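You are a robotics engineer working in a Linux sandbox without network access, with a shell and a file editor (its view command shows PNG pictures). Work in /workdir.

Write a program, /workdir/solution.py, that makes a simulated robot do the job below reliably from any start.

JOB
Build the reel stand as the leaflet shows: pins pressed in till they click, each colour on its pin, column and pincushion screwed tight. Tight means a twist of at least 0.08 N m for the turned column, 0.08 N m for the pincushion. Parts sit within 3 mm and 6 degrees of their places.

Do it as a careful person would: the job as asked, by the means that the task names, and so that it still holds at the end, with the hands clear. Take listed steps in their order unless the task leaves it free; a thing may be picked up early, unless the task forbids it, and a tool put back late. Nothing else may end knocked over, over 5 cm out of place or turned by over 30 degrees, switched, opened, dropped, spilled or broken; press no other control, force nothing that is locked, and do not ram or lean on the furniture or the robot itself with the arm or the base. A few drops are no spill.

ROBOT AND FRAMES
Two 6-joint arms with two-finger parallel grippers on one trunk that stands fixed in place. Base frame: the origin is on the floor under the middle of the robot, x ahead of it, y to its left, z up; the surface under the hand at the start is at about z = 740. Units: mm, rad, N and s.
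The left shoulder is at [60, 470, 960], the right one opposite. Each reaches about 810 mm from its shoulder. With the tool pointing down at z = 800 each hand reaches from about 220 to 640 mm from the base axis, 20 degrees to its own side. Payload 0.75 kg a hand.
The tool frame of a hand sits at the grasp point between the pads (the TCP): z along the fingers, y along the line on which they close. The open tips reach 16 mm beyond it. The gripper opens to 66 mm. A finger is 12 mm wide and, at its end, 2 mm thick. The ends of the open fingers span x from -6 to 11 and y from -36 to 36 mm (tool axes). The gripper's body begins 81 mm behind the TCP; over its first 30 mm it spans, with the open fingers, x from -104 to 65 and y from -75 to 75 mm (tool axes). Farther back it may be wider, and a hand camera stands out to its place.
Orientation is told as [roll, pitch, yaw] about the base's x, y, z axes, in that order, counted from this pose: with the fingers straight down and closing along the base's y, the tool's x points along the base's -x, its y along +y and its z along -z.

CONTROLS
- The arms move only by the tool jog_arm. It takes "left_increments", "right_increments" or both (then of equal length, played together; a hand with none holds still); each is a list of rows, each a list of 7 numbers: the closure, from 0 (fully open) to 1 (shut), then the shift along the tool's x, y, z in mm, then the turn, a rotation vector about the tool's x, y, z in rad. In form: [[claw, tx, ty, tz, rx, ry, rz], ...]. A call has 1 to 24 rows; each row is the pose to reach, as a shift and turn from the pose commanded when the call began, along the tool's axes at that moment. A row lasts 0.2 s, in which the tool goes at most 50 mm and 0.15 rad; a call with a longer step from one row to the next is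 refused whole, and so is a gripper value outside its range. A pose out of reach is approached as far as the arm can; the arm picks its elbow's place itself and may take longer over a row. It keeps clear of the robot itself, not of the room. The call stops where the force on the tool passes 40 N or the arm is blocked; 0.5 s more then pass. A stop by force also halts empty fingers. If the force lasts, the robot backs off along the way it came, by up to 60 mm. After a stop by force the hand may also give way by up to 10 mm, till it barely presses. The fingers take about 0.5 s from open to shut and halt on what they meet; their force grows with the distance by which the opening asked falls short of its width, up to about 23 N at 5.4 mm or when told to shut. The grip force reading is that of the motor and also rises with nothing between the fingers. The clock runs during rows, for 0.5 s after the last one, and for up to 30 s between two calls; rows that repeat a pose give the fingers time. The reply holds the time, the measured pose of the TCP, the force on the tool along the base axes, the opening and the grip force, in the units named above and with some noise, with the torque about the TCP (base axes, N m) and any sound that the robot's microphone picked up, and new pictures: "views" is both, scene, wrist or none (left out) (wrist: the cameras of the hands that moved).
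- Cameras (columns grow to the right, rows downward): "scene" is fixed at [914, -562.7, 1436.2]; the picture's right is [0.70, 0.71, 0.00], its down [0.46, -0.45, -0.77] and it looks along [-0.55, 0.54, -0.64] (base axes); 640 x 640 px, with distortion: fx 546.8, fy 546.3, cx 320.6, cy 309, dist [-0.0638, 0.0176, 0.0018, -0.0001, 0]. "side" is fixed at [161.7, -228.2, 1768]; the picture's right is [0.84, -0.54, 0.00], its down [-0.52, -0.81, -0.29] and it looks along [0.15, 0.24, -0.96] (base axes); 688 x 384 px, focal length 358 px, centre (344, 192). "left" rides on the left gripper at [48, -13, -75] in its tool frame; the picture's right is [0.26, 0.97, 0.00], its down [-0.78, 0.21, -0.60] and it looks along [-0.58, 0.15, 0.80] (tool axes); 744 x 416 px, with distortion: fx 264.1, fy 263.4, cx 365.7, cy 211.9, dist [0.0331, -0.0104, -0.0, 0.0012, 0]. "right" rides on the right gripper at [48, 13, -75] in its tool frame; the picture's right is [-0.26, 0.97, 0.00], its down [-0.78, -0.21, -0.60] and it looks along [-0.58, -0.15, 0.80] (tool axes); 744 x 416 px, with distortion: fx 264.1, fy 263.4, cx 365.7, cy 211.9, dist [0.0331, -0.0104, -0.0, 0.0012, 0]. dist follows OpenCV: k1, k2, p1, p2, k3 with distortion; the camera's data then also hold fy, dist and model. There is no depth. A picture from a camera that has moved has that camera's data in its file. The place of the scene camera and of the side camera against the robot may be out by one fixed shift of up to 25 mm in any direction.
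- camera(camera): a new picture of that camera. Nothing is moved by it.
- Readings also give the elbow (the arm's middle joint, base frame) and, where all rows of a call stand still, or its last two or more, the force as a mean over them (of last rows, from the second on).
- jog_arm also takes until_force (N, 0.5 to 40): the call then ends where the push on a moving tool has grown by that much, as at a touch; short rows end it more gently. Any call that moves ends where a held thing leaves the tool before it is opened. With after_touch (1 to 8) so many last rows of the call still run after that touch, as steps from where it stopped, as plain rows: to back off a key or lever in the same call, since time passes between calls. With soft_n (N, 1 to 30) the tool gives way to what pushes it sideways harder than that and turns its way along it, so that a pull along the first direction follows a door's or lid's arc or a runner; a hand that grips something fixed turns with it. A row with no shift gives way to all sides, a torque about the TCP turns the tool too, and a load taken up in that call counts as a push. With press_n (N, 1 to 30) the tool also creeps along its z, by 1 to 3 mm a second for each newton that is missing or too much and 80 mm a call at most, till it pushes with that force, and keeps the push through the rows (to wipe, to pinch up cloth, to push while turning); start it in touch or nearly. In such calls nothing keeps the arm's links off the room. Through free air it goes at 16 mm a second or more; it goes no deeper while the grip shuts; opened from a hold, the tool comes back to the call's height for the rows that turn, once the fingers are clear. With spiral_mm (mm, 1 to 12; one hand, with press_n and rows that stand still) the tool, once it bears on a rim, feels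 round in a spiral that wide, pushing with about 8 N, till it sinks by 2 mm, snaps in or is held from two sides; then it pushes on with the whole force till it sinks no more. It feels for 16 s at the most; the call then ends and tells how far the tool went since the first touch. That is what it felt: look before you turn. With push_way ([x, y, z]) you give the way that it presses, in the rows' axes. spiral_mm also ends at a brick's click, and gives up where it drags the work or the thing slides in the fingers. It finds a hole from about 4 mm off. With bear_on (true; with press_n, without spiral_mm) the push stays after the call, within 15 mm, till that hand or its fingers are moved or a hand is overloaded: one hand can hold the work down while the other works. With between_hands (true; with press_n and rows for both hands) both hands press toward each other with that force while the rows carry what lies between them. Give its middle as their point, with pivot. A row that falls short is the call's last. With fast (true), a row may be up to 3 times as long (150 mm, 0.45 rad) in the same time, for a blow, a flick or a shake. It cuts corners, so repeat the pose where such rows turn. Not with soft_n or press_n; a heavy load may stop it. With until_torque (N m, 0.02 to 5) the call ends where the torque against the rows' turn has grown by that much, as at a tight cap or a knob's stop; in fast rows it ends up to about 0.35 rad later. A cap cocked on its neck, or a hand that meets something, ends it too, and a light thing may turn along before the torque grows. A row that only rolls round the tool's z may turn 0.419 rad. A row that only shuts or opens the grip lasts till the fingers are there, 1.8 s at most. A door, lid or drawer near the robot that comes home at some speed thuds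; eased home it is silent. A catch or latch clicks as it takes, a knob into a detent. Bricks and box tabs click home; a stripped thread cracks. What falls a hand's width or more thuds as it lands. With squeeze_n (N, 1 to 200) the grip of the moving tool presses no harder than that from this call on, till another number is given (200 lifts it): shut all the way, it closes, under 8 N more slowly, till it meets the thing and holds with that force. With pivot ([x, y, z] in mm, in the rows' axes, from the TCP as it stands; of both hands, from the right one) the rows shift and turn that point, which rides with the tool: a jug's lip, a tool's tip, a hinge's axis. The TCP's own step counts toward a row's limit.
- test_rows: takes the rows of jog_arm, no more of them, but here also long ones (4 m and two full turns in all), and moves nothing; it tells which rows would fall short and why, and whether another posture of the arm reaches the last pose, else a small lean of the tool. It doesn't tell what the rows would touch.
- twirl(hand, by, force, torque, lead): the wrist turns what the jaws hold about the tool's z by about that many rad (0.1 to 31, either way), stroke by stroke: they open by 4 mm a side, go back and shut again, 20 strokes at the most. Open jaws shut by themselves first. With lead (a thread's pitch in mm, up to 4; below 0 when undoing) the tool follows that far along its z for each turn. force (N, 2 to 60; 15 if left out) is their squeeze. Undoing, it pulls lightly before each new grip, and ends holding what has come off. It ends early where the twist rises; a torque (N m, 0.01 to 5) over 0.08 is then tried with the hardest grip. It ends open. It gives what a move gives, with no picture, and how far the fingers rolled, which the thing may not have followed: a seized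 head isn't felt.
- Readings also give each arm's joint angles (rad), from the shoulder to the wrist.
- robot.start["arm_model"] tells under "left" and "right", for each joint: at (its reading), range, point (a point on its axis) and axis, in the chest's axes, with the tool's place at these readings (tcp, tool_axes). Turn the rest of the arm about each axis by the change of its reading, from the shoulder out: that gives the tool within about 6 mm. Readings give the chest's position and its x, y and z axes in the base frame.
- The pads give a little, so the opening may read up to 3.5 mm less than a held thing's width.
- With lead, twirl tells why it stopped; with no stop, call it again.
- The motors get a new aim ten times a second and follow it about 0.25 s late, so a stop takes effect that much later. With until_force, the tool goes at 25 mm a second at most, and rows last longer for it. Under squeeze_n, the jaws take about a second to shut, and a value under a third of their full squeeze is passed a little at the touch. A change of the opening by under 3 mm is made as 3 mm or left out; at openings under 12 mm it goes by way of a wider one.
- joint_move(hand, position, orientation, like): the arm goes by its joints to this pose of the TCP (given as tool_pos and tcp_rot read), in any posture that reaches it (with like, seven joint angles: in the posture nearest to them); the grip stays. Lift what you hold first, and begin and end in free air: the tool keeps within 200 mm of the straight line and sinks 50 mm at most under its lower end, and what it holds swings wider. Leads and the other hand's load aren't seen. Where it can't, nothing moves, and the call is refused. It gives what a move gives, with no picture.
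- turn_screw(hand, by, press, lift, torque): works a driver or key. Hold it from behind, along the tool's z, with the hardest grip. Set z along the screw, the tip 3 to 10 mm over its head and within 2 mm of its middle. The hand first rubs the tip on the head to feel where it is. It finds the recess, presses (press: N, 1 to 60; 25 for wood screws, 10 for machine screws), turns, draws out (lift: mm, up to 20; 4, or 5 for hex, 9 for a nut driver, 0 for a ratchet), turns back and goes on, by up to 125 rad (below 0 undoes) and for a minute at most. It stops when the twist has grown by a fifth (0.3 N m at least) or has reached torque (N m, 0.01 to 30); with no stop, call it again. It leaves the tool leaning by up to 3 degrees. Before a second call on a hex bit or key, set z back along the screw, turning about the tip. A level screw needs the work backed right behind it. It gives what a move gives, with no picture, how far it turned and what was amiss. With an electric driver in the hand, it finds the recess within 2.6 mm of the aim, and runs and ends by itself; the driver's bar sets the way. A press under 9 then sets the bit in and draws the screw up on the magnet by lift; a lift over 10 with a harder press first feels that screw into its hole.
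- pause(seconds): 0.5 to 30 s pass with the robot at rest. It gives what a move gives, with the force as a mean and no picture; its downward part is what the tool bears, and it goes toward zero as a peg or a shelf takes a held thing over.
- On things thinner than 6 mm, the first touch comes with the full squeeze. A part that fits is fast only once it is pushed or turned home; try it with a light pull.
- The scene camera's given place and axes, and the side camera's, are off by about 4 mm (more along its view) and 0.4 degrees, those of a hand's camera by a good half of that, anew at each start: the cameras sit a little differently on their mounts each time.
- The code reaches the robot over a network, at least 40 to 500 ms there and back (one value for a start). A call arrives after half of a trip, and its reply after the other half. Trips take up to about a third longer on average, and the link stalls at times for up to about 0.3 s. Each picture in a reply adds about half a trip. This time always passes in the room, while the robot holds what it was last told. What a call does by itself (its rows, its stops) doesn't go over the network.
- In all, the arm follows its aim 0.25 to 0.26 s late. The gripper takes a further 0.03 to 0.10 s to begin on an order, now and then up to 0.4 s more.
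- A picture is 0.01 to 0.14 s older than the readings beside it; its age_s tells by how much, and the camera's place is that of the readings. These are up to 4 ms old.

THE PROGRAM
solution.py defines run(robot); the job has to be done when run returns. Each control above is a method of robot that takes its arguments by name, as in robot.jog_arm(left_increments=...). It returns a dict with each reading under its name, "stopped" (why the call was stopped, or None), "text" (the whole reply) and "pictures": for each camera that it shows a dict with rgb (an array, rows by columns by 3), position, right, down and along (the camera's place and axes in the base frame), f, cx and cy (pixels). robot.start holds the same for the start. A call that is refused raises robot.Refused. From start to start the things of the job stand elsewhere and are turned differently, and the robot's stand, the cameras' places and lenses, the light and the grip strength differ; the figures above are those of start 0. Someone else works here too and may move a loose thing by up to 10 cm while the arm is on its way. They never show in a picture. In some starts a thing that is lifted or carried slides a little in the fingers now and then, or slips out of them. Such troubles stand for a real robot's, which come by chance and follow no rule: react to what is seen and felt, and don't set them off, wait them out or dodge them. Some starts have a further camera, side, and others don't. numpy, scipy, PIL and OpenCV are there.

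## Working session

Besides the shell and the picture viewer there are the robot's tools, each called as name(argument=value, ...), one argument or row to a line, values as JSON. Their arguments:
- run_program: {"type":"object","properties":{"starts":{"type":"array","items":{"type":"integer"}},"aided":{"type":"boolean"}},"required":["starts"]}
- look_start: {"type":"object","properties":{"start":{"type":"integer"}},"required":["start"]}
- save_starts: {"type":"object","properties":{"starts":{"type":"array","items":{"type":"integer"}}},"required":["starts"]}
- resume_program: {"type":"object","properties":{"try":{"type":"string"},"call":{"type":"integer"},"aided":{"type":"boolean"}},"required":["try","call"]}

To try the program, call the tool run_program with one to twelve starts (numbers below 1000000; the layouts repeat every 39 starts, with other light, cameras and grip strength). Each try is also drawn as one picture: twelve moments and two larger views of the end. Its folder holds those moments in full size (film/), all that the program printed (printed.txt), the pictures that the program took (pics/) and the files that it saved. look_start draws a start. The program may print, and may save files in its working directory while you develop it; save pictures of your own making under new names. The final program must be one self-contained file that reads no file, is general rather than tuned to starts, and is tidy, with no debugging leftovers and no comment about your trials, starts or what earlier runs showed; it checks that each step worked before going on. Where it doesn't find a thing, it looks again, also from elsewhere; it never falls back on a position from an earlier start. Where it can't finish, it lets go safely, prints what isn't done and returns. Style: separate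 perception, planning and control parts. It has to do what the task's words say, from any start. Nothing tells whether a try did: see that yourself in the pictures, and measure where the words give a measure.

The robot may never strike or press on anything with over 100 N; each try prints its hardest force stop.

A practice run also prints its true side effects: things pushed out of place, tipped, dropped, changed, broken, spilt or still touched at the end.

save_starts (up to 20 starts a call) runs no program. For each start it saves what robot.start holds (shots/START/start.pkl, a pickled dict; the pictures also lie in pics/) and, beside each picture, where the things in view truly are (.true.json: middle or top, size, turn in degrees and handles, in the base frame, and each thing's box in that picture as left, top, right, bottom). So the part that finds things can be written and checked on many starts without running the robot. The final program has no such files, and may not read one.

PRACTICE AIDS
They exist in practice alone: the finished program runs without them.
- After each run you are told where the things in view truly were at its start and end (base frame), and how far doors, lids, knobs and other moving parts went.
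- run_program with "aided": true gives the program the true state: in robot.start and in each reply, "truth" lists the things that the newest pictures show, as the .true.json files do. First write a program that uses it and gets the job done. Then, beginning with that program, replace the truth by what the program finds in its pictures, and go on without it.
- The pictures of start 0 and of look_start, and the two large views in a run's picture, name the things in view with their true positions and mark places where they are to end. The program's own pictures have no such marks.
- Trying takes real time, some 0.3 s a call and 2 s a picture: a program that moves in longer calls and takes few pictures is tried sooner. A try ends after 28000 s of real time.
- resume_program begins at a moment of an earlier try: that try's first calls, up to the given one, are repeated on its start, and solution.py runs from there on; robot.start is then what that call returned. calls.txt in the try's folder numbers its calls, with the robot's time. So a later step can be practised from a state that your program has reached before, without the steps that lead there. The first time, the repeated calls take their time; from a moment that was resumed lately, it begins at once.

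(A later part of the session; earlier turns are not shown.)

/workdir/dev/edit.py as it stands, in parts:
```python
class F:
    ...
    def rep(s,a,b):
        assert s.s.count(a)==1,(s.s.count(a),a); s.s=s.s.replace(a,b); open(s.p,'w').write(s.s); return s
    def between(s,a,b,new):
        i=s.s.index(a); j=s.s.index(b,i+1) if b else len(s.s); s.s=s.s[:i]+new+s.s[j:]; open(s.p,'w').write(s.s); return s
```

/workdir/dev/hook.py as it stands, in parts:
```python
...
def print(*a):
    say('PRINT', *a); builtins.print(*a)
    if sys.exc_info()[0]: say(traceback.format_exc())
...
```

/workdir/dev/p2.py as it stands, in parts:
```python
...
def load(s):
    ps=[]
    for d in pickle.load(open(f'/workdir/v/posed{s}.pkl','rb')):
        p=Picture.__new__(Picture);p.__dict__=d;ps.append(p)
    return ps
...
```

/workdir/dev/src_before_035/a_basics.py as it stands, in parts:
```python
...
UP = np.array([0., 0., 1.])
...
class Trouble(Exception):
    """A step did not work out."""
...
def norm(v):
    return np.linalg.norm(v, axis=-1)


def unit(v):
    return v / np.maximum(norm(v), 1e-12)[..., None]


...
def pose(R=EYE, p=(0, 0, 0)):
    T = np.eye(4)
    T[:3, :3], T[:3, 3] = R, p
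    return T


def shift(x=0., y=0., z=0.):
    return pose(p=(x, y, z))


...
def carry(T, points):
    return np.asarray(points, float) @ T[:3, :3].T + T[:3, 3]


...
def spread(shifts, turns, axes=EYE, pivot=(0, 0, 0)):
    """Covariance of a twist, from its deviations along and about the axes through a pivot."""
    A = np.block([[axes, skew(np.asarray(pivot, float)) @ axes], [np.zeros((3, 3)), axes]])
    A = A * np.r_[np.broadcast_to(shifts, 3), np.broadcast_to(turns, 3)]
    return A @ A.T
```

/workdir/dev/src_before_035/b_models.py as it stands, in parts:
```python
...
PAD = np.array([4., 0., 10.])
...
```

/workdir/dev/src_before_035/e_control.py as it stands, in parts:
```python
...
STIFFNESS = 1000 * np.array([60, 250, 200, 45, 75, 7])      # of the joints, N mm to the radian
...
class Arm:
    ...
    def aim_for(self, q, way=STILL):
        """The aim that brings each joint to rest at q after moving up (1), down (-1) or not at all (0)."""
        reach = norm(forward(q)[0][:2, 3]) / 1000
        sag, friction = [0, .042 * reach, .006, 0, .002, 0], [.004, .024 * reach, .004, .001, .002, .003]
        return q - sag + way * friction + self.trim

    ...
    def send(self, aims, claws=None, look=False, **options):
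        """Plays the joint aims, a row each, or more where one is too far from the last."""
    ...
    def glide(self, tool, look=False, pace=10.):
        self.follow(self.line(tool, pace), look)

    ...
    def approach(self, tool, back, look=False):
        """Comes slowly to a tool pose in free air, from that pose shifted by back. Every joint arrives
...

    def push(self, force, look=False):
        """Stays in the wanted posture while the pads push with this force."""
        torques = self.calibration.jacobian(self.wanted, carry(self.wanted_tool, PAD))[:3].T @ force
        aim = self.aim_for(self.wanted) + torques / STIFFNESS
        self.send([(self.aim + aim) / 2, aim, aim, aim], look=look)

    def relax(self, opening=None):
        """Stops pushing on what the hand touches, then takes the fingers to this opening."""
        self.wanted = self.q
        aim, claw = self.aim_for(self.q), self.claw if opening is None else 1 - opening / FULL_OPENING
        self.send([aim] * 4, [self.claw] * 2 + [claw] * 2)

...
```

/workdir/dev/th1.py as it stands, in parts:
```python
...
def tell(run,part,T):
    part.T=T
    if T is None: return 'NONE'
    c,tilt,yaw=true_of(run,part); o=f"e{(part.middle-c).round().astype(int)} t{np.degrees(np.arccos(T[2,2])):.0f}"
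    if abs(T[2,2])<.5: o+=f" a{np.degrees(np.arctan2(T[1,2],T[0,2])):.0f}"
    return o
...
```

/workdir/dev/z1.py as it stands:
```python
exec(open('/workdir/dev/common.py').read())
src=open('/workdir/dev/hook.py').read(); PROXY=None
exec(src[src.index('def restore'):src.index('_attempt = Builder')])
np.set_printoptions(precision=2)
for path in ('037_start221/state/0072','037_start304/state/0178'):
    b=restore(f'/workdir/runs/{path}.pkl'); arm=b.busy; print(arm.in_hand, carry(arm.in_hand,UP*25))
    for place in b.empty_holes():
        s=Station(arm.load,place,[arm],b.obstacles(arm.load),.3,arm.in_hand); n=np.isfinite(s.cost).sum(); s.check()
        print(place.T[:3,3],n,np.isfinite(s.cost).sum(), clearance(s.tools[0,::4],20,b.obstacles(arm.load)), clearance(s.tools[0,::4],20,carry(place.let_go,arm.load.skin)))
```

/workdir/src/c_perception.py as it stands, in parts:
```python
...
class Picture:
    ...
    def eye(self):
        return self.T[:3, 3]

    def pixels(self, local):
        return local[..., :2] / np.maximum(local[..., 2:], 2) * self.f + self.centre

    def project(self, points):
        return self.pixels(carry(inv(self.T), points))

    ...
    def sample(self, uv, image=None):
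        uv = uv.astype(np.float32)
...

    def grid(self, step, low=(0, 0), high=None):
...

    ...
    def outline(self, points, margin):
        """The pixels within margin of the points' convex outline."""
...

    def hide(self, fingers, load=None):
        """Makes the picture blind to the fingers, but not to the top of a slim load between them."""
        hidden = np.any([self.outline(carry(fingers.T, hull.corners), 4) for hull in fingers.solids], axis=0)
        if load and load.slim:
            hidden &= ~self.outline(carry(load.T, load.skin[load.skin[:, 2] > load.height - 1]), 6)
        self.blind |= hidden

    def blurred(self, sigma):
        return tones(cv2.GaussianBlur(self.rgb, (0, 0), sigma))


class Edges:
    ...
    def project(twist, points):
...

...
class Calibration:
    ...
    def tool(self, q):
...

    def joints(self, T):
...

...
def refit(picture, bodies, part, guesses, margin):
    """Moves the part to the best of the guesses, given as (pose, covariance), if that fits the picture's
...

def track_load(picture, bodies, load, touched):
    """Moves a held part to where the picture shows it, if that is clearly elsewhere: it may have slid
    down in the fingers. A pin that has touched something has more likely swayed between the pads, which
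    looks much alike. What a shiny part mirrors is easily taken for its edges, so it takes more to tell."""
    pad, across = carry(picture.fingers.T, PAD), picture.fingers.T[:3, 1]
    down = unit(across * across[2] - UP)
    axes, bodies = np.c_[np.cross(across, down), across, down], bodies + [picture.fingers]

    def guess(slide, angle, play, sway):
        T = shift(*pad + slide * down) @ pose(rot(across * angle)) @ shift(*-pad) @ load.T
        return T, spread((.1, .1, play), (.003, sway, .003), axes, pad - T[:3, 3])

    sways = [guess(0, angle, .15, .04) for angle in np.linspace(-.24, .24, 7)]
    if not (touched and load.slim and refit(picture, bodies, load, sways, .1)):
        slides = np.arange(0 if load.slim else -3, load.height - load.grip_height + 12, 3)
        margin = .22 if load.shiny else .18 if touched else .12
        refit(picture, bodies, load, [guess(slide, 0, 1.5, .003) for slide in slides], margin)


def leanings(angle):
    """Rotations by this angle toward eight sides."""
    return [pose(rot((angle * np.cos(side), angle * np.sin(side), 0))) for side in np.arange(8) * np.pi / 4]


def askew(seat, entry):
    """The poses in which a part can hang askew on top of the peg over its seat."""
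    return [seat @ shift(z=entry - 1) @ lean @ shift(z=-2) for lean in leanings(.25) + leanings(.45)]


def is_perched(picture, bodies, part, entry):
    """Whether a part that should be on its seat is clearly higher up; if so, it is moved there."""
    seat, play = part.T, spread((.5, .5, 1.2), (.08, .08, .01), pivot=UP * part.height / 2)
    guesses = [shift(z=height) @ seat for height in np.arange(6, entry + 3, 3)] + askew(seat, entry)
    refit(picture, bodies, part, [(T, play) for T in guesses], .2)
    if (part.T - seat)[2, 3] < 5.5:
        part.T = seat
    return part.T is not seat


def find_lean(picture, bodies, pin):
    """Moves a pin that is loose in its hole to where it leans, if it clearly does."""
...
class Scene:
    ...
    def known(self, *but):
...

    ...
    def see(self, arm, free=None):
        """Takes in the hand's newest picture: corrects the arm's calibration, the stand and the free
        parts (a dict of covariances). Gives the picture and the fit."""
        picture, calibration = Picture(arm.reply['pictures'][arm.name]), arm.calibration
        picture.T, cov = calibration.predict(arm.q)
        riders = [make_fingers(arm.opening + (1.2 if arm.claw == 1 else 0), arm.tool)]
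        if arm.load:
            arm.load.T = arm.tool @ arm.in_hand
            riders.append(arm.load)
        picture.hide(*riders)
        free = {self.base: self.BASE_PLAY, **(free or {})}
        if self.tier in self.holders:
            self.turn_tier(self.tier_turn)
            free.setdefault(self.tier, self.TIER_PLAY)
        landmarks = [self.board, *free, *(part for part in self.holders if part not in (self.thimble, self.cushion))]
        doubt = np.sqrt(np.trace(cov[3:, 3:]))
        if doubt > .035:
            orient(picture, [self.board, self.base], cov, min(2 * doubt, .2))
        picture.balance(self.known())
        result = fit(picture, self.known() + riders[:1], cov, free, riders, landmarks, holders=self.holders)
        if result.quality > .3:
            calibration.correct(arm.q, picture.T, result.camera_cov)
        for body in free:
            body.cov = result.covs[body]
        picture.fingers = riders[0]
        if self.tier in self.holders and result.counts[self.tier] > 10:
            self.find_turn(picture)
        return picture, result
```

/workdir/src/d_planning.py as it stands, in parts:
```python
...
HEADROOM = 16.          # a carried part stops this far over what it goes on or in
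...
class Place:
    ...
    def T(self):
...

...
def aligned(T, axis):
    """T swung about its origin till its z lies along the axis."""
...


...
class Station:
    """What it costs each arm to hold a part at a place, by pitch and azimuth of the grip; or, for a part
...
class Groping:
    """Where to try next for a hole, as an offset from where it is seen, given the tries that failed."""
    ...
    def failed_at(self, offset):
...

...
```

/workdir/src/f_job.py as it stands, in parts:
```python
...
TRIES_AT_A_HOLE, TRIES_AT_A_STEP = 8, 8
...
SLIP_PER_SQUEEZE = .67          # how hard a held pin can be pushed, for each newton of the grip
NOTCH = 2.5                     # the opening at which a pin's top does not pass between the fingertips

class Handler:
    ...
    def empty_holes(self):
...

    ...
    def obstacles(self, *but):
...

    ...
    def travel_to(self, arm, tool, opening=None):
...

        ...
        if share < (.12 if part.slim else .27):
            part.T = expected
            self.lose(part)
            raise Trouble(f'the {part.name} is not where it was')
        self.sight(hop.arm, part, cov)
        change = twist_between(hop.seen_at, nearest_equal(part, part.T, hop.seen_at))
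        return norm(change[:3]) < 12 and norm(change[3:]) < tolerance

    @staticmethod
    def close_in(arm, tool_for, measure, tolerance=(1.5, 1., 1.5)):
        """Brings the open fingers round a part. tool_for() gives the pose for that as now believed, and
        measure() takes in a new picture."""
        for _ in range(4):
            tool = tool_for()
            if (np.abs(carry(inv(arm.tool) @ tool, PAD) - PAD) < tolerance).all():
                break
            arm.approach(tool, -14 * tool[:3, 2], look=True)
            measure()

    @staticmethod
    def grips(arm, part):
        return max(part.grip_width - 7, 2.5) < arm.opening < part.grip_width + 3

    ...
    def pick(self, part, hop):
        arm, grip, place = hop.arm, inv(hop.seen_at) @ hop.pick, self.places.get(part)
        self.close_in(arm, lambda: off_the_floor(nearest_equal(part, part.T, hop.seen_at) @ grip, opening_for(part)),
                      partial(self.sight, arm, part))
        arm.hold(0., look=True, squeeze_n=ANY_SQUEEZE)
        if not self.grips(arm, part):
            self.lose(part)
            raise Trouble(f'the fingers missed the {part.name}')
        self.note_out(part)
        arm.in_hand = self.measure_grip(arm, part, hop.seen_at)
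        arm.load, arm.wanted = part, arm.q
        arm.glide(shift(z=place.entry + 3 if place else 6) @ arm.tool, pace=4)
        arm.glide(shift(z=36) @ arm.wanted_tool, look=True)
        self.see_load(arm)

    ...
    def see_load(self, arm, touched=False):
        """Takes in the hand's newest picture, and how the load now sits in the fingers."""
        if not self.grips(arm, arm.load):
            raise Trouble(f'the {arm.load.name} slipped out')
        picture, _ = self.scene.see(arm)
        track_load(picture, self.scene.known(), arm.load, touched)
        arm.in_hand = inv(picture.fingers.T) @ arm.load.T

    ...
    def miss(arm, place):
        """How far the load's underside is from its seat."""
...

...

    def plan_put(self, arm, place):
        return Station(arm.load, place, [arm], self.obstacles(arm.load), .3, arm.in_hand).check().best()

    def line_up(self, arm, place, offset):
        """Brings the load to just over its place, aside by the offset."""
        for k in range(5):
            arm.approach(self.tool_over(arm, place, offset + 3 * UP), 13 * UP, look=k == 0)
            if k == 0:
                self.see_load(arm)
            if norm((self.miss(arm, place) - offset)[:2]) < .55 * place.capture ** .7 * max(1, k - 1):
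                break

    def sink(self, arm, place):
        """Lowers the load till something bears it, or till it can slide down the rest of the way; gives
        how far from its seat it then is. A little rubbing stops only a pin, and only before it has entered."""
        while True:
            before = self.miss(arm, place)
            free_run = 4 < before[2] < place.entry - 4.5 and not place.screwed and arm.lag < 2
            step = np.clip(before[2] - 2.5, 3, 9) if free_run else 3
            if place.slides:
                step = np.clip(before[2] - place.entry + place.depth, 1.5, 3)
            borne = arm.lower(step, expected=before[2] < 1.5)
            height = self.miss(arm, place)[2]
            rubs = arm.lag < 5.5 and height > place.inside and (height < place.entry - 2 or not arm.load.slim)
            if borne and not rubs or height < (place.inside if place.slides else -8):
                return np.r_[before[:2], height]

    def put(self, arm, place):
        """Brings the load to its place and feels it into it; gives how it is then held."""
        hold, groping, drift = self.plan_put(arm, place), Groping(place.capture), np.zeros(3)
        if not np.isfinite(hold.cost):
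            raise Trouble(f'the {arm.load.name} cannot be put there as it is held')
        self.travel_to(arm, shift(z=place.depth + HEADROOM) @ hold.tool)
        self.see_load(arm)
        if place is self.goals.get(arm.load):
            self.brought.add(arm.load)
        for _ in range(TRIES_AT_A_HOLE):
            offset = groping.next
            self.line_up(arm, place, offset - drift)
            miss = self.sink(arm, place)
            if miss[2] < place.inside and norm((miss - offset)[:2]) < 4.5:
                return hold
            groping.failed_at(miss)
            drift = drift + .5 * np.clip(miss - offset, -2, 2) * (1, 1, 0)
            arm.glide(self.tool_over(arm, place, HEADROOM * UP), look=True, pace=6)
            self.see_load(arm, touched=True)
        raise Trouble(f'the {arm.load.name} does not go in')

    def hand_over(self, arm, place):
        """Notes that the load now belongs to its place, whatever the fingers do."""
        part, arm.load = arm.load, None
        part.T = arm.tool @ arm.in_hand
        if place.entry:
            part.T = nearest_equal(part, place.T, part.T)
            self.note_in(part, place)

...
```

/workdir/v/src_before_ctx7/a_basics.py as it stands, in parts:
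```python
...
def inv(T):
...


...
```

```bash
cd /workdir; sed -n 1,89p src/a_basics.py; grep -n "def inverse" -A32 src/b_models.py; cat >> dev/z1.py <<'E'
    R=arm.in_hand[:3,:3]; print('ortho',np.abs(R@R.T-np.eye(3)).max()*1e6, [np.abs(T[:3,:3]@T[:3,:3].T-np.eye(3)).max()*1e6 for T in (arm.calibration.mount,b.scene.base.T)])
    s=Station(arm.load,b.empty_holes()[1],[arm],b.obstacles(arm.load),.3,arm.in_hand); print(s.joints[0,0,0,::3]); print(s.tools[0,0])
E
python dev/z1.py | tail -32
```

```text
"""Builds the reel stand with two arms.

The parts of the program: models (shapes of the parts, the hand and the arm), perception (fits the
models to pictures), planning (grips, routes and paths), control (moves the arms) and the job.

Lengths are in mm. Poses are 4x4 matrices in the board frame: its origin lies on the mat under the
middle of the stand's base, x points away from the robot, y to the robot's left and z up.
"""
import itertools
import re
from collections import Counter, namedtuple
from functools import partial

import cv2
import numpy as np
from numpy.linalg import inv
from scipy.sparse.csgraph import shortest_path
from scipy.spatial import ConvexHull
from scipy.spatial.transform import Rotation

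cv2.setNumThreads(1)
UP = np.array([0., 0., 1.])
EYE = np.eye(3)


class Trouble(Exception):
    """A step did not work out."""


def rot(vector):
    return cv2.Rodrigues(np.asarray(vector, float))[0]


def rotvec(R):
    return Rotation.from_matrix(R).as_rotvec()


def norm(v):
    return np.linalg.norm(v, axis=-1)


def unit(v):
    return v / np.maximum(norm(v), 1e-12)[..., None]


def skew(v):
    return np.cross(EYE, v)


def pose(R=EYE, p=(0, 0, 0)):
    T = np.eye(4)
    T[:3, :3], T[:3, 3] = R, p
    return T


def shift(x=0., y=0., z=0.):
    return pose(p=(x, y, z))


def spin(angle):
    return pose(rot(UP * angle))


def carry(T, points):
    return np.asarray(points, float) @ T[:3, :3].T + T[:3, 3]


def nudge(T, twist):
    """T shifted by twist[:3] and turned about its own origin by twist[3:]."""
    return pose(rot(twist[3:]) @ T[:3, :3], T[:3, 3] + twist[:3])


def twist_between(start, end):
    return np.r_[end[:3, 3] - start[:3, 3], rotvec(end[:3, :3] @ start[:3, :3].T)]


def swing(a, b):
    """The least rotation that takes the unit vector a to b."""
    axis = np.cross(a, b)
    return rot(unit(axis) * np.arctan2(norm(axis), a @ b))


def spread(shifts, turns, axes=EYE, pivot=(0, 0, 0)):
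    """Covariance of a twist, from its deviations along and about the axes through a pivot."""
    A = np.block([[axes, skew(np.asarray(pivot, float)) @ axes], [np.zeros((3, 3)), axes]])
    A = A * np.r_[np.broadcast_to(shifts, 3), np.broadcast_to(turns, 3)]
    return A @ A.T


319:def inverse(T):
320-    """The joints that put the tool at T (one pose or a stack); not numbers where it is out of reach."""
321-    wrist = T[..., :3, 3] - HAND_LENGTH * T[..., :3, 2]
322-    upper = norm(UPPER_ARM)
323-    with np.errstate(invalid='ignore'):
324-        bend = np.arccos((norm(wrist) ** 2 - upper ** 2 - FOREARM ** 2) / (2 * upper * FOREARM))
325-    waist = np.arctan2(wrist[..., 1], wrist[..., 0])
326-    lean = (np.arctan2(norm(wrist[..., :2]), wrist[..., 2]) -
327-            np.arctan2(FOREARM * np.sin(bend), upper + FOREARM * np.cos(bend)))
328-    c, s, cw, sw = np.sin(lean + bend), -np.cos(lean + bend), np.cos(waist), np.sin(waist)
329-    forearm = np.stack([np.stack([cw * c, sw * c, -s], -1), np.stack([-sw, cw, 0 * cw], -1),
330-                        np.stack([cw * s, sw * s, c], -1)], -2)
331-    M = forearm @ T[..., :3, :3] @ FLANGE_TO_TOOL.T
332-    return np.stack([waist, lean - ELBOW_STRAIGHT, bend + ELBOW_STRAIGHT, np.arctan2(M[..., 1, 0], -M[..., 2, 0]),
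333-                     np.arccos(np.clip(M[..., 0, 0], -1, 1)), np.arctan2(M[..., 0, 1], M[..., 0, 2])], -1)
334-
335-
 [-0.95   nan   nan   nan   nan   nan]
 [-0.91   nan   nan   nan   nan   nan]
 [-0.85   nan   nan   nan   nan   nan]
 [-0.81   nan   nan   nan   nan   nan]
 [-0.8    nan   nan   nan   nan   nan]
 [-0.84   nan   nan   nan   nan   nan]]
[[ -0.84   0.5    0.24 -43.91]
 [  0.48   0.87  -0.13  43.6 ]
 [ -0.27   0.    -0.96  51.33]
 [  0.     0.     0.     1.  ]]
[[-0.98  0.   -0.19  8.06]
 [ 0.    1.   -0.   -0.03]
 [ 0.19 -0.   -0.98 33.98]
 [ 0.    0.    0.    1.  ]] [ 3.28 -0.06  9.44]
[ 50. 150.   0.] 0 0 [4.56 4.56 4.56 4.56 4.56 4.56] [6.87 6.87 6.87 6.87 6.87 6.87]
[ 50. 205.   0.] 0 0 [4.56 4.56 4.56 4.56 4.56 4.56] [6.87 6.87 6.87 6.87 6.87 6.87]
[-43.97  44.96  15.83] 0 0 [6.83 6.93 6.83 7.29 6.83 6.95] [6.87 6.87 6.87 6.87 6.87 6.87]
[-44.9  -45.03  16.07] 0 0 [6.83 6.93 6.83 7.29 6.83 6.95] [6.87 6.87 6.87 6.87 6.87 6.87]
[46.02 44.03 16.08] 0 0 [6.83 6.93 6.83 7.29 6.83 6.95] [6.87 6.87 6.87 6.87 6.87 6.87]
ortho 2.6645352591003757e-09 [np.float64(2.220446049250313e-10), np.float64(5.773159728050814e-09)]
[[-0.6    nan   nan   nan   nan   nan]
 [-0.62   nan   nan   nan   nan   nan]
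 [-0.61   nan   nan   nan   nan   nan]
 [-0.58   nan   nan   nan   nan   nan]
 [-0.54   nan   nan   nan   nan   nan]
 [-0.51   nan   nan   nan   nan   nan]
 [-0.52   nan   nan   nan   nan   nan]
 [-0.55  1.23  0.43 -0.1   1.29  0.21]]
[[ -0.98   0.     0.19  51.41]
 [  0.     1.    -0.   205.08]
 [ -0.19  -0.    -0.98  34.9 ]
 [  0.     0.     0.     1.  ]]
```

```bash
cd /workdir; cat dev/edit.py; cat build.sh; cp -r src dev/src_035; cat > /tmp/ed1.py <<'E'
exec(open('dev/edit.py').read())
c=F('c_perception.py')
c.between('    def hide(self, fingers, load=None):','    def blurred(self','''    def hide(self, fingers):
        for hull in fingers.solids:
            self.blind |= self.outline(carry(fingers.T, hull.corners), 4)

''')
c.between('def track_load(picture','def leanings(','''def track_load(picture, bodies, load, touched):
    """Moves a held part to where the picture shows it, if it has clearly slid down in the fingers. What a
    shiny part mirrors is easily taken for its edges, so it takes more to tell."""
    pad, across = carry(picture.fingers.T, PAD), picture.fingers.T[:3, 1]
    down = unit(across * across[2] - UP)
    play = spread((.1, .1, 1.5), .003, np.c_[np.cross(across, down), across, down], pad - load.T[:3, 3])
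    guesses = [(shift(*slide * down) @ load.T, play) for slide in np.arange(-3, load.height - load.grip_height + 12, 3)]
    refit(picture, bodies + [picture.fingers], load, guesses, .22 if load.shiny else .18 if touched else .12)


def track_pin(picture, pin, touched):
    """Moves a held pin to where the picture shows it. It may have slid along itself and, if it has touched
    something, swayed between the pads; its two ends tell the one from the other. Brass stands out by its
    lack of blue, and from a hole by being lit."""
    pad, across = carry(picture.fingers.T, PAD), picture.fingers.T[:3, 1]
    slides, sways = (grid.reshape(-1, 1) for grid in
                     np.meshgrid(np.arange(-9, 24, .3), np.arange(-.75, .75, .015) if touched else 0.))
    turns = Rotation.from_rotvec(sways * across)
    tips, axes = pad + turns.apply(pin.T[:3, 3] - pad - slides * pin.T[:3, 2]), turns.apply(pin.T[:3, 2])
    upward = np.arctan2(*(picture.project(pin.middle) - picture.project(pin.T[:3, 3]))[::-1])
    red, green, blue = cv2.split(cv2.GaussianBlur(picture.rgb, (0, 0), .8))
    image = np.dstack([blue - .55 * green, red])

    def evidence(heights, radius, angles, lit=False):
        """How clearly brass ends on the outlines of balls on the pin's axis, at these angles from it."""
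        centres = carry(inv(picture.T), tips[:, None] + axes[:, None] * np.reshape(heights, (-1, 1)))
        normals = np.c_[np.cos(upward + angles), np.sin(upward + angles)]
        rim = picture.pixels(centres) + normals * radius * picture.f / centres[..., 2:]
        core, inner, outer, beyond = (picture.sample(rim + out * normals, image).T for out in (-3.5, -1.3, 1.3, 2.5))
        step, brassy = outer[0] - inner[0], .5 - .5 * np.tanh((core[0] - 18) / 5)
        brassy *= np.clip(4 * core[1] / np.maximum(beyond[1], 1) - 2, 0, 1) if lit else 1
        return (brassy * step / (np.abs(step) + 10)).mean(0)

    arc, sides = np.linspace(-1.2, 1.2, 9), np.pi * (np.arange(20) + .5)
    score = (evidence(2.7, 3, np.pi + arc, lit=True) + evidence(pin.height - 2.45, 2.6, arc) +
             2 * evidence(np.linspace(3, pin.height - 5, len(sides)), pin.radius, sides))
    change = np.hypot(slides / 2, sways / .08)[:, 0]
    best = (score - .2 * change ** 2 / (1 + change ** 2) - .01 * change).argmax()
    if change[best] > .42:
        pin.T = pose(turns[best].as_matrix() @ pin.T[:3, :3], tips[best])


''')
c.rep("picture.hide(*riders)","picture.hide(riders[0])")
e=F('e_control.py')
e.between('    def push(self, force, look=False):','    def relax(','''    def aims_to_push(self, forces):
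        """The aims at which the pads push with these forces from the wanted posture."""
        jacobian = self.calibration.jacobian(self.wanted, carry(self.wanted_tool, PAD))[:3]
        return self.aim_for(self.wanted) + forces @ jacobian / STIFFNESS

    def push(self, force):
        aim = self.aims_to_push(force)
        self.send([(self.aim + aim) / 2, aim, aim, aim])

    def rub(self, down, ahead, across):
        """Pushes down, and meanwhile twice round to all sides, with these forces."""
        closing, rows = unit(self.tool[:3, 1] * (1, 1, 0)), np.arange(1, 17)[:, None]
        circle = ahead * np.cos(rows * np.pi / 4) * np.cross(closing, UP) + across * np.sin(rows * np.pi / 4) * closing
        self.send(self.aims_to_push(np.minimum(np.minimum(rows, 16 - rows) / 2, 1) * circle - down * UP))

''')
f=F('f_job.py')
f.rep('''        arm.glide(shift(z=36) @ arm.wanted_tool, look=True)
        self.see_load(arm)''','''        arm.glide(shift(z=36) @ arm.wanted_tool, look=True)
        self.see_load(arm, touched=place is not None)''')
f.rep('''        track_load(picture, self.scene.known(), arm.load, touched)
''','''        if arm.load.slim:
            track_pin(picture, arm.load, touched)
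        else:
            track_load(picture, self.scene.known(), arm.load, touched)
''')
f.between('''    @staticmethod
    def tool_over(''','    def plan_put(','''    @staticmethod
    def tool_over(hold, place, offset):
        """The tool pose, turned as in the hold, that has the load's underside at this offset from its entry."""
        underside = (hold.tool @ hold.arm.in_hand)[:3, 3]
        return shift(*place.T[:3, 3] + UP * place.entry + offset - underside) @ hold.tool

''')
f.between('    def line_up(self','    def sink(','''    def line_up(self, hold, place, offset):
        """Brings the load to just over its place, aside by the offset."""
        for k in range(5):
            hold.arm.approach(self.tool_over(hold, place, offset + 3 * UP), 13 * UP, look=k == 0)
            if k == 0:
                self.see_load(hold.arm)
            if norm((self.miss(hold.arm, place) - offset)[:2]) < .55 * place.capture ** .7 * max(1, k - 1):
                break

''')
f.between('    def put(self, arm, place):','    def hand_over(','''    def coax(self, hold, place, miss):
        """Rubs a pin's tip round on the rim of its hole. If it drops in, lets the hole set it upright and
        lowers it the rest of the way; gives how far from its seat it then is."""
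        arm, to_pads = hold.arm, shift(z=hold.arm.load.grip_height)
        arm.wanted = arm.q
        for forces in RUBS:
            arm.rub(*forces)
            now = self.miss(arm, place)
            if norm(now[:2]) > 7:
                break
            if now[2] < miss[2] - 1.2:
                arm.in_hand = aligned(arm.in_hand @ to_pads, hold.tool[2, :3]) @ inv(to_pads)
                arm.wanted = arm.q
                arm.glide(self.tool_over(hold, place, UP * (now[2] - 1 - place.entry)), pace=2.5)
                return self.sink(arm, place)
        return miss

    def come_to(self, hold, place):
        self.travel_to(hold.arm, shift(z=place.depth + HEADROOM) @ hold.tool)
        self.see_load(hold.arm)
        return hold

    def put(self, arm, place):
        """Brings the load to its place and feels it into it; gives how it is then held. If a pin sways
        on the way, the hand makes up for that where it can."""
        hold, groping, drift = self.plan_put(arm, place), Groping(place.capture), np.zeros(3)
        if not np.isfinite(hold.cost):
            raise Trouble(f'the {arm.load.name} cannot be put there as it is held')
        self.come_to(hold, place)
        if place is self.goals.get(arm.load):
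            self.brought.add(arm.load)
        for _ in range(TRIES_AT_A_HOLE):
            offset, peg = groping.next, arm.load.slim and place.entry > 0
            self.line_up(hold, place, offset - drift)
            end = miss = self.sink(arm, place)
            if peg and place.inside < miss[2] < place.entry + 4:
                end = self.coax(hold, place, miss)
            if (-4 if peg else -np.inf) < end[2] < place.inside and norm((end - offset)[:2]) < 4.5:
                return hold
            groping.failed_at(miss)
            drift, arm.wanted = drift + .5 * np.clip(miss - offset, -2, 2) * (1, 1, 0), arm.q
            arm.glide(shift(z=place.entry + HEADROOM - self.miss(arm, place)[2]) @ arm.tool, look=True, pace=6)
            self.see_load(arm, touched=True)
            if (hold.tool @ arm.in_hand)[:3, 2] @ place.T[:3, 2] < np.cos(.06):
                better = self.plan_put(arm, place)
                hold = self.come_to(better, place) if np.isfinite(better.cost) else hold
        raise Trouble(f'the {arm.load.name} does not go in')

''')
f.rep("NOTCH = 2.5 ","RUBS = (6, 2, 2), (6, 1.5, 3.5)  # N: down, ahead and across, to coax a pin into its hole\nNOTCH = 2.5 ")
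E
python /tmp/ed1.py; grep -n "line_up\|tool_over" dev/hook.py dev/pinlog.py dev/mock.py dev/y3.py; cat dev/pinlog.py dev/y3.py dev/cap.py
```

```text
class F:
    def __init__(s,n): s.p='/workdir/src/'+n if '/' not in n else n; s.s=open(s.p).read()
    def rep(s,a,b):
        assert s.s.count(a)==1,(s.s.count(a),a); s.s=s.s.replace(a,b); open(s.p,'w').write(s.s); return s
    def between(s,a,b,new):
        i=s.s.index(a); j=s.s.index(b,i+1) if b else len(s.s); s.s=s.s[:i]+new+s.s[j:]; open(s.p,'w').write(s.s); return s
#!/bin/bash
# build.sh [dev files...]: joins the parts into solution.py
cd /workdir
python - "$@" <<'P'
import sys,glob
s='\n\n'.join(open(f).read() for f in sorted(glob.glob('src/[a-z]_*.py')))
for f in sys.argv[1:]: s+='\n\n'+open(f).read()
open('solution.py','w').write(s)
P
python -c "import ast;ast.parse(open('/workdir/solution.py').read())" && wc -l solution.py
dev/hook.py:94:traced(Handler, 'line_up', lambda b, r, arm, place, off: f'miss{b.miss(arm, place)} offset{off[:2]}')
def pin_truth(where):
    ts = [t for t in PROXY.things if 'reel pin' in t['name']]
    if not ts or PROXY.origin is None: return ''
    t = min(ts, key=lambda t: norm((t['centre'] - PROXY.origin - where)[:2]))
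    c = t['centre'] - PROXY.origin
    return f"PIN {c} rel{(c - np.r_[np.sign(c[:2]) * 45, 44.6]).round(1)} tilt {t['tilt']}"
_see2 = Scene.see
def see2(self, arm, free=None):
    r = _see2(self, arm, free)
    if not arm.load and norm(arm.tool[:2, 3]) < 120: say('   ', pin_truth(arm.tool[:3, 3] + 50 * arm.tool[:3, 2] * (arm.claw < 1)))
    return r
Scene.see = see2
_push = Arm.push
def push(self, force, look=False):
    _push(self, force, look)
    say(f'#{PROXY.n} push {force[2]:.0f} tips{carry(self.tool, FINGERTIPS).round(1)} F{np.round(self.reply[self.name + "_contact_force"]).astype(int)}')
Arm.push = push
traced(Arm, 'lower', lambda a, r, step: f'{r} tips{carry(a.tool, FINGERTIPS).round(1)} lag {a.lag:.1f}')
traced(Arm, 'relax', lambda a, r, *o: f'pad{carry(a.tool, PAD).round(1)} open {a.opening}')
_plan_press = plan_press
def plan_press(top, *a):
    h = _plan_press(top, *a); say(f'PRESS {h.arm.name} top{top.round(1)} z{h.tool[:3, 2]} y{h.tool[:3, 1]} cost {h.cost:.1f}'); return h

_push_down = Builder.push_down
def push_down(b, arm, socket, most):
    top = carry(socket.T, UP * 57); gap = lambda: (arm.tool[:3, :3].T @ (carry(arm.tool, FINGERTIPS) - top)).round(1)
    g, o = gap(), arm.opening; n = PROXY.n; r = _push_down(b, arm, socket, most)
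    say(f'RESULT {sys._getframe(1).f_code.co_name[5:]} {socket.name[12:15]} {arm.name[0]} lean {np.degrees(np.arccos(-arm.tool[2, 2])):.0f} gap{g} grip {arm.squeeze:.0f} -> gap{gap()} open {arm.opening} n {PROXY.n - n} held {r} click {socket.name in b.done}'); return r
Builder.push_down = push_down
TIME_CAP = 400
```

```bash
cd /workdir; ls; ls dev; cat build.sh; wc -l src/*; cat dev/hook.py; cat dev/pinlog.py; cat dev/y3.py; cat dev/cap.py
```

```text
build.sh
dev
mon.sh
pics
runs
shots
solution.py
src
start0
tools_m.py
v
ba.pkl
ba.py
ba2.json
ba2.py
brief.sh
c1.py
cap.py
carries.py
common.py
data.py
drift.py
e1.py
e2.py
edit.py
f1.py
f2.py
f3.py
f4.py
f5.py
fb.py
finger.pkl
fric.py
g1.py
g2.py
g3.py
g4.py
g5.py
g6.py
geo.py
gf.py
hook.py
hp1.pkl
hp1.py
hp2.pkl
hp2.py
hp3.py
hp4.pkl
hp4.py
hp5.py
hp6.py
hp7.py
hp8.py
hp9.py
hpc.py
jumps.py
k1.py
kerr.pkl
kerr.py
kerr2.pkl
kerr2.py
lean1.py
lf.py
lf2.py
lg.sh
lib0.py
lib1.py
mat.npy
mb.sh
mock.py
mont.py
names.py
p1.py
p2.py
p306.py
p306b.py
pinlog.py
pins.py
pl.sh
plans.py
ps1.pkl
ps1.py
ps2.py
q1.py
q2.py
q3.py
r1.py
r2.py
r3.py
r4.py
replay.py
res.sh
s1.py
s2.py
show.sh
side.py
solution_035.py
src_035
src_before_035
stop_column.py
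strokes.py
sup.py
sv.py
sv1.py
sv2.py
sv3.py
sv4.py
sv5.py
sw1.py
t1.py
t2.py
t_leaflet.py
t_quarter.py
t_thim.py
t_turn.py
th1.py
th2.py
tiny.sh
tk1.py
tp.py
tr.py
v1.py
v2.py
ve.py
wg1.py
wga.py
x1.py
x2.py
x3.py
x4.py
x5.py
x6.py
x7.py
y1.py
y2.py
y3.py
y4.py
y5.py
z1.py
#!/bin/bash
# build.sh [dev files...]: joins the parts into solution.py
cd /workdir
python - "$@" <<'P'
import sys,glob
s='\n\n'.join(open(f).read() for f in sorted(glob.glob('src/[a-z]_*.py')))
for f in sys.argv[1:]: s+='\n\n'+open(f).read()
open('solution.py','w').write(s)
P
python -c "import ast;ast.parse(open('/workdir/solution.py').read())" && wc -l solution.py
    89 src/a_basics.py
   335 src/b_models.py
   794 src/c_perception.py
   300 src/d_planning.py
   196 src/e_control.py
   679 src/f_job.py
  2393 total


# ---- development hook
import pickle, os, sys, time, traceback, copy, builtins
np.set_printoptions(precision=2, suppress=True, linewidth=200)
_LOG = open('dev.log', 'w')
def say(*a):
    builtins.print(*a, file=_LOG, flush=True)
def print(*a):
    say('PRINT', *a); builtins.print(*a)
    if sys.exc_info()[0]: say(traceback.format_exc())
class Proxy:
    def __init__(s, robot, n=0):
        s.r, s.start, s.Refused, s.n, s.things, s.origin = robot, robot.start, robot.Refused, n, [], None
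        s.out = open('calls.pkl', 'wb'); s.note(robot.start); s.first = list(s.things)
    def note(s, r):
        if 'time' in r: s.last = r
        if r.get('truth'):
            t = r['truth']; s.things = t['things'] if isinstance(t, dict) else t
            s.watch()
            for t in s.things:
                if 'board' in t['name']: s.origin = np.array([t['centre'][0] + 45, t['centre'][1], 746])
    def watch(s):
        pass
    def __getattr__(s, name):
        def call(**k):
            if s.last['time'] > globals().get('TIME_CAP', 3000) or os.path.exists('/workdir/STOP'): raise KeyboardInterrupt('cap')
            r = getattr(s.r, name)(**k); s.n += 1; s.note(r)
            pickle.dump((s.n, name, k, {a: b for a, b in r.items() if a != 'pictures'}), s.out); s.out.flush()
            if r.get('stopped') or r.get('heard'): say(f'#{s.n} {name} !!!', r.get('stopped'), r.get('heard'))
            return r
        return call
    def __reduce__(s): return (type(None), ())
PROXY = None
def START(): return int(os.getcwd().split('start')[-1].split('_')[0])
def true_name(part): return 'reel pin' if part.name.startswith('pin ') else ('large reel' if part.radius > 15 else 'small reel') if 'reel' in part.name else part.name
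def true_of(part, things=None):
    ts = [t for t in things or PROXY.things if true_name(part) in t['name']]
    if not ts or PROXY.origin is None: return None
    t = min(ts, key=lambda t: norm(t['centre'] - PROXY.origin - (part.middle if part.T is not None else 0)))
    return t['centre'] - PROXY.origin, t['tilt'], t['yaw']
def versus(part):
    t = true_of(part)
    if t is None or part.T is None: return ''
    return f'err{(part.middle - t[0]).round(1)} tilt {np.degrees(np.arccos(np.clip(part.T[2, 2], -1, 1))):.0f}/{t[1]} yaw {np.degrees(np.arctan2(part.T[1, 0], part.T[0, 0])):.0f}/{t[2]:.0f}'
def overlay(picture, bodies):
    im = cv2.resize(np.clip(picture.rgb * 1.25, 0, 255).astype(np.uint8)[..., ::-1], None, fx=2, fy=2, interpolation=cv2.INTER_CUBIC)
    for u, v in Edges(picture, bodies).uv: cv2.circle(im, (int((2 * u + .5) * 16), int((2 * v + .5) * 16)), 14, (0, 255, 0), -1, cv2.LINE_AA, 4)
    return im
def snap(scene): return {b.name: (b.T, b.cov) for b in [scene.base, scene.easel] + scene.parts}
_see = Scene.see
def see(self, arm, free=None):
    os.makedirs('see', exist_ok=True); t0 = time.process_time(); tag = f'see/{PROXY.n:04d}'
    while os.path.exists(tag + '.pkl'): tag += 'b'
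    pickle.dump(dict(poses=snap(self), cal=arm.calibration.__dict__, q=arm.q, opening=arm.opening, name=arm.name, load=arm.load and arm.load.name, claw=arm.claw,
                     in_hand=arm.in_hand, free={p.name: c for p, c in (free or {}).items()}, fitted={p.name: h.name for p, h in self.holders.items()},
                     shot={a: b for a, b in arm.reply['pictures'][arm.name].items() if a != 'rgb'}), open(tag + '.pkl', 'wb'))
    tool, before = arm.tool, {p: p.T for p in free or {}}
    picture, r = _see(self, arm, free)
    o = f'#{PROXY.n} see {arm.name[0]} q{r.quality:.2f} n{sum(r.counts.values()):.0f} tool{twist_between(tool, arm.tool)[:3].round(1)} base{self.base.T[:2, 3].round(1)}'
    for p in free or {}:
        d = twist_between(before[p], p.T)
        o += f' | {p.name} q{r.qualities[p]:.2f} n{r.counts[p]:.0f} d{d[:3].round(1)} {np.degrees(d[3:]).round(1)} z{p.T[2, 3]:.1f} {versus(p)}'
    if arm.load: o += f' | held {versus(arm.load)}'
    if self.tier in self.holders: o += f' | tier{np.degrees(self.tier_turn):.1f} {versus(self.tier)[-7:]}'
    say(o)
    return picture, r
Scene.see = see
_refit = refit
def refit(picture, bodies, part, guesses, margin):
    before = part.T; r = _refit(picture, bodies, part, guesses, margin)
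    if r:
        d = twist_between(before, part.T); say(f'REFIT {sys._getframe(1).f_code.co_name} {part.name} d{d[:3].round(1)} {np.degrees(d[3:]).round(1)} {versus(part)}')
    return r
def others(): return ' '.join(f"{t['name'][-6:]}:{t['yaw']:.0f}" for t in PROXY.things if t['name'][-4:] in ('tier', 'foot', 'lumn', 'hion'))
_follow = Arm.follow
_MOVES = open('moves.pkl', 'wb')
def follow(self, path, look=False, **k):
    q0, trim = self.q, self.trim.copy()
    _follow(self, path, look, **k)
    who = sys._getframe(1)
    while who.f_code.co_name in ('glide', 'lower'): who = who.f_back
    who = who.f_code.co_name
    pickle.dump(dict(n=PROXY.n, name=self.name, q0=q0, path=np.array(path), aim=self.aim, q=self.q, trim=trim, kind=who, load=self.load and self.load.name), _MOVES); _MOVES.flush()
    more = f' twist{self.twist:.2f} {others()}' if who in ('stroke',) else ''
    say(f'#{PROXY.n} t{self.reply["time"]:.0f} {who} {self.name[0]} err{(self.tool - self.calibration.tool(path[-1]))[:3, 3].round(1)} F{np.round(self.reply[self.name + "_contact_force"]).astype(int)} open{self.opening}' + more)
Arm.follow = follow
def traced(cls, name, tell):
    old = getattr(cls, name)
    def new(self, *a, **k):
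        t0 = time.process_time(); r = old(self, *a, **k); say(f'>> {name}', tell(self, r, *a), f'{time.process_time() - t0:.1f}s'); return r
    setattr(cls, name, new)
traced(Handler, 'sink', lambda b, r, arm, place: f'{arm.load.name} miss{r} entry {place.entry:.1f}')
traced(Handler, 'line_up', lambda b, r, arm, place, off: f'miss{b.miss(arm, place)} offset{off[:2]}')
traced(Handler, 'plan', lambda b, r, part, goal: f'{part.name} cost {r.cost:.1f} ' + (f'{r.arm.name} pitch {np.degrees(np.arcsin(-r.pick[2, 0])):.0f} to {r.place.T[:3, 3]}' if r.arm else ''))
traced(Handler, 'plan_put', lambda b, r, arm, place: f'cost {r.cost:.1f} pitch {np.degrees(np.arcsin(-r.tool[2, 0])):.0f} arc {np.degrees(r.arc):.0f}')
traced(Handler, 'find', lambda b, r, part: f'{part.name} {part.T is not None and part.middle} {versus(part)}')
_search, _settle = search, settle
def search(part, *a, **k):
    r = _search(part, *a, **k); say('search', part.name, f'{r[0]:.2f}'); return r
def settle(part, *a, **k):
    r = _settle(part, *a, **k)
    if sys._getframe(1).f_code.co_name == 'reach_for': say('settle', part.name, f'{r[0]:.2f}')
    return r
_support = support
def support(picture, part, others):
    r = _support(picture, part, others)
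    if sys._getframe(1).f_code.co_name in ('sight', '<listcomp>', 'inspect'): say('support', part.name, r and round(r, 2))
    return r
_survey = Handler.survey
def survey(b):
    _survey(b)
    if not os.path.exists('survey.pkl'):
        pickle.dump([{**p.__dict__, 'smooth': None, 'fingers': None, 'rgb': np.clip(p.rgb + .5, 0, 255).astype(np.uint8)} for p in b.pictures], open('survey.pkl', 'wb'))
Handler.survey = survey
def checkpoint(b, tag):
    os.makedirs('state', exist_ok=True); objs, ids = [], {}
    def enc(o):
        if isinstance(o, (Body, Lathe, Hull, Place, Arm, Calibration, Scene, Handler)):
            if id(o) not in ids:
                ids[id(o)] = len(objs); objs.append(None)
                objs[ids[id(o)]] = type(o).__name__, {k: enc(v) for k, v in o.__dict__.items() if k not in ('robot', 'reply', 'pictures', 'listener')}
            return ('@obj', ids[id(o)])
        if isinstance(o, dict): return ('@dict', [(enc(k), enc(v)) for k, v in o.items()])
        if isinstance(o, list): return [enc(v) for v in o]
        if isinstance(o, set): return ('@set', [enc(v) for v in o])
        if type(o) is tuple: return ('@tuple', [enc(v) for v in o])
        return o
    enc(b); pickle.dump((PROXY.n, objs), open(f'state/{tag}.pkl', 'wb')); say(f'CHECKPOINT {tag} call {PROXY.n}')
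def restore(path, robot=None):
    n, objs = pickle.load(open(path, 'rb')); made = [globals()[c].__new__(globals()[c]) for c, _ in objs]
    def dec(o):
        if type(o) is tuple: return made[o[1]] if o[0] == '@obj' else {dec(k): dec(v) for k, v in o[1]} if o[0] == '@dict' else {dec(v) for v in o[1]} if o[0] == '@set' else tuple(dec(v) for v in o[1])
        return [dec(v) for v in o] if isinstance(o, list) else o
    for m, (_, d) in zip(made, objs): m.__dict__.update({k: dec(v) for k, v in d.items()})
    b = made[0]; b.robot, b.pictures = PROXY, []
    if PROXY:
        PROXY.n = n
        for a in b.arms: a.robot, a.reply, a.listener = PROXY, PROXY.start, b.hear
    return b
_attempt = Builder.attempt
def attempt(b, name, *a):
    try: checkpoint(b, f'{PROXY.n:04d}')
    except Exception: say(traceback.format_exc())
    say(f'========== {name} t{PROXY.last["time"]:.0f} cpu{time.process_time():.0f}'); return _attempt(b, name, *a)
Builder.attempt = attempt
_run = globals().get('run')
def run(robot):
    global PROXY
    PROXY = Proxy(robot)
    try: (globals().get('experiment') or _run)(PROXY)
    except (Exception, KeyboardInterrupt): say(traceback.format_exc()); builtins.print(traceback.format_exc()[-400:])
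    say('END cpu', time.process_time(), 't', PROXY.last['time'])
def pin_truth(where):
    ts = [t for t in PROXY.things if 'reel pin' in t['name']]
    if not ts or PROXY.origin is None: return ''
    t = min(ts, key=lambda t: norm((t['centre'] - PROXY.origin - where)[:2]))
    c = t['centre'] - PROXY.origin
    return f"PIN {c} rel{(c - np.r_[np.sign(c[:2]) * 45, 44.6]).round(1)} tilt {t['tilt']}"
_see2 = Scene.see
def see2(self, arm, free=None):
    r = _see2(self, arm, free)
    if not arm.load and norm(arm.tool[:2, 3]) < 120: say('   ', pin_truth(arm.tool[:3, 3] + 50 * arm.tool[:3, 2] * (arm.claw < 1)))
    return r
Scene.see = see2
_push = Arm.push
def push(self, force, look=False):
    _push(self, force, look)
    say(f'#{PROXY.n} push {force[2]:.0f} tips{carry(self.tool, FINGERTIPS).round(1)} F{np.round(self.reply[self.name + "_contact_force"]).astype(int)}')
Arm.push = push
traced(Arm, 'lower', lambda a, r, step: f'{r} tips{carry(a.tool, FINGERTIPS).round(1)} lag {a.lag:.1f}')
traced(Arm, 'relax', lambda a, r, *o: f'pad{carry(a.tool, PAD).round(1)} open {a.opening}')
_plan_press = plan_press
def plan_press(top, *a):
    h = _plan_press(top, *a); say(f'PRESS {h.arm.name} top{top.round(1)} z{h.tool[:3, 2]} y{h.tool[:3, 1]} cost {h.cost:.1f}'); return h

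_push_down = Builder.push_down
def push_down(b, arm, socket, most):
    top = carry(socket.T, UP * 57); gap = lambda: (arm.tool[:3, :3].T @ (carry(arm.tool, FINGERTIPS) - top)).round(1)
    g, o = gap(), arm.opening; n = PROXY.n; r = _push_down(b, arm, socket, most)
    say(f'RESULT {sys._getframe(1).f_code.co_name[5:]} {socket.name[12:15]} {arm.name[0]} lean {np.degrees(np.arccos(-arm.tool[2, 2])):.0f} gap{g} grip {arm.squeeze:.0f} -> gap{gap()} open {arm.opening} n {PROXY.n - n} held {r} click {socket.name in b.done}'); return r
Builder.push_down = push_down
TIME_CAP = 400
```

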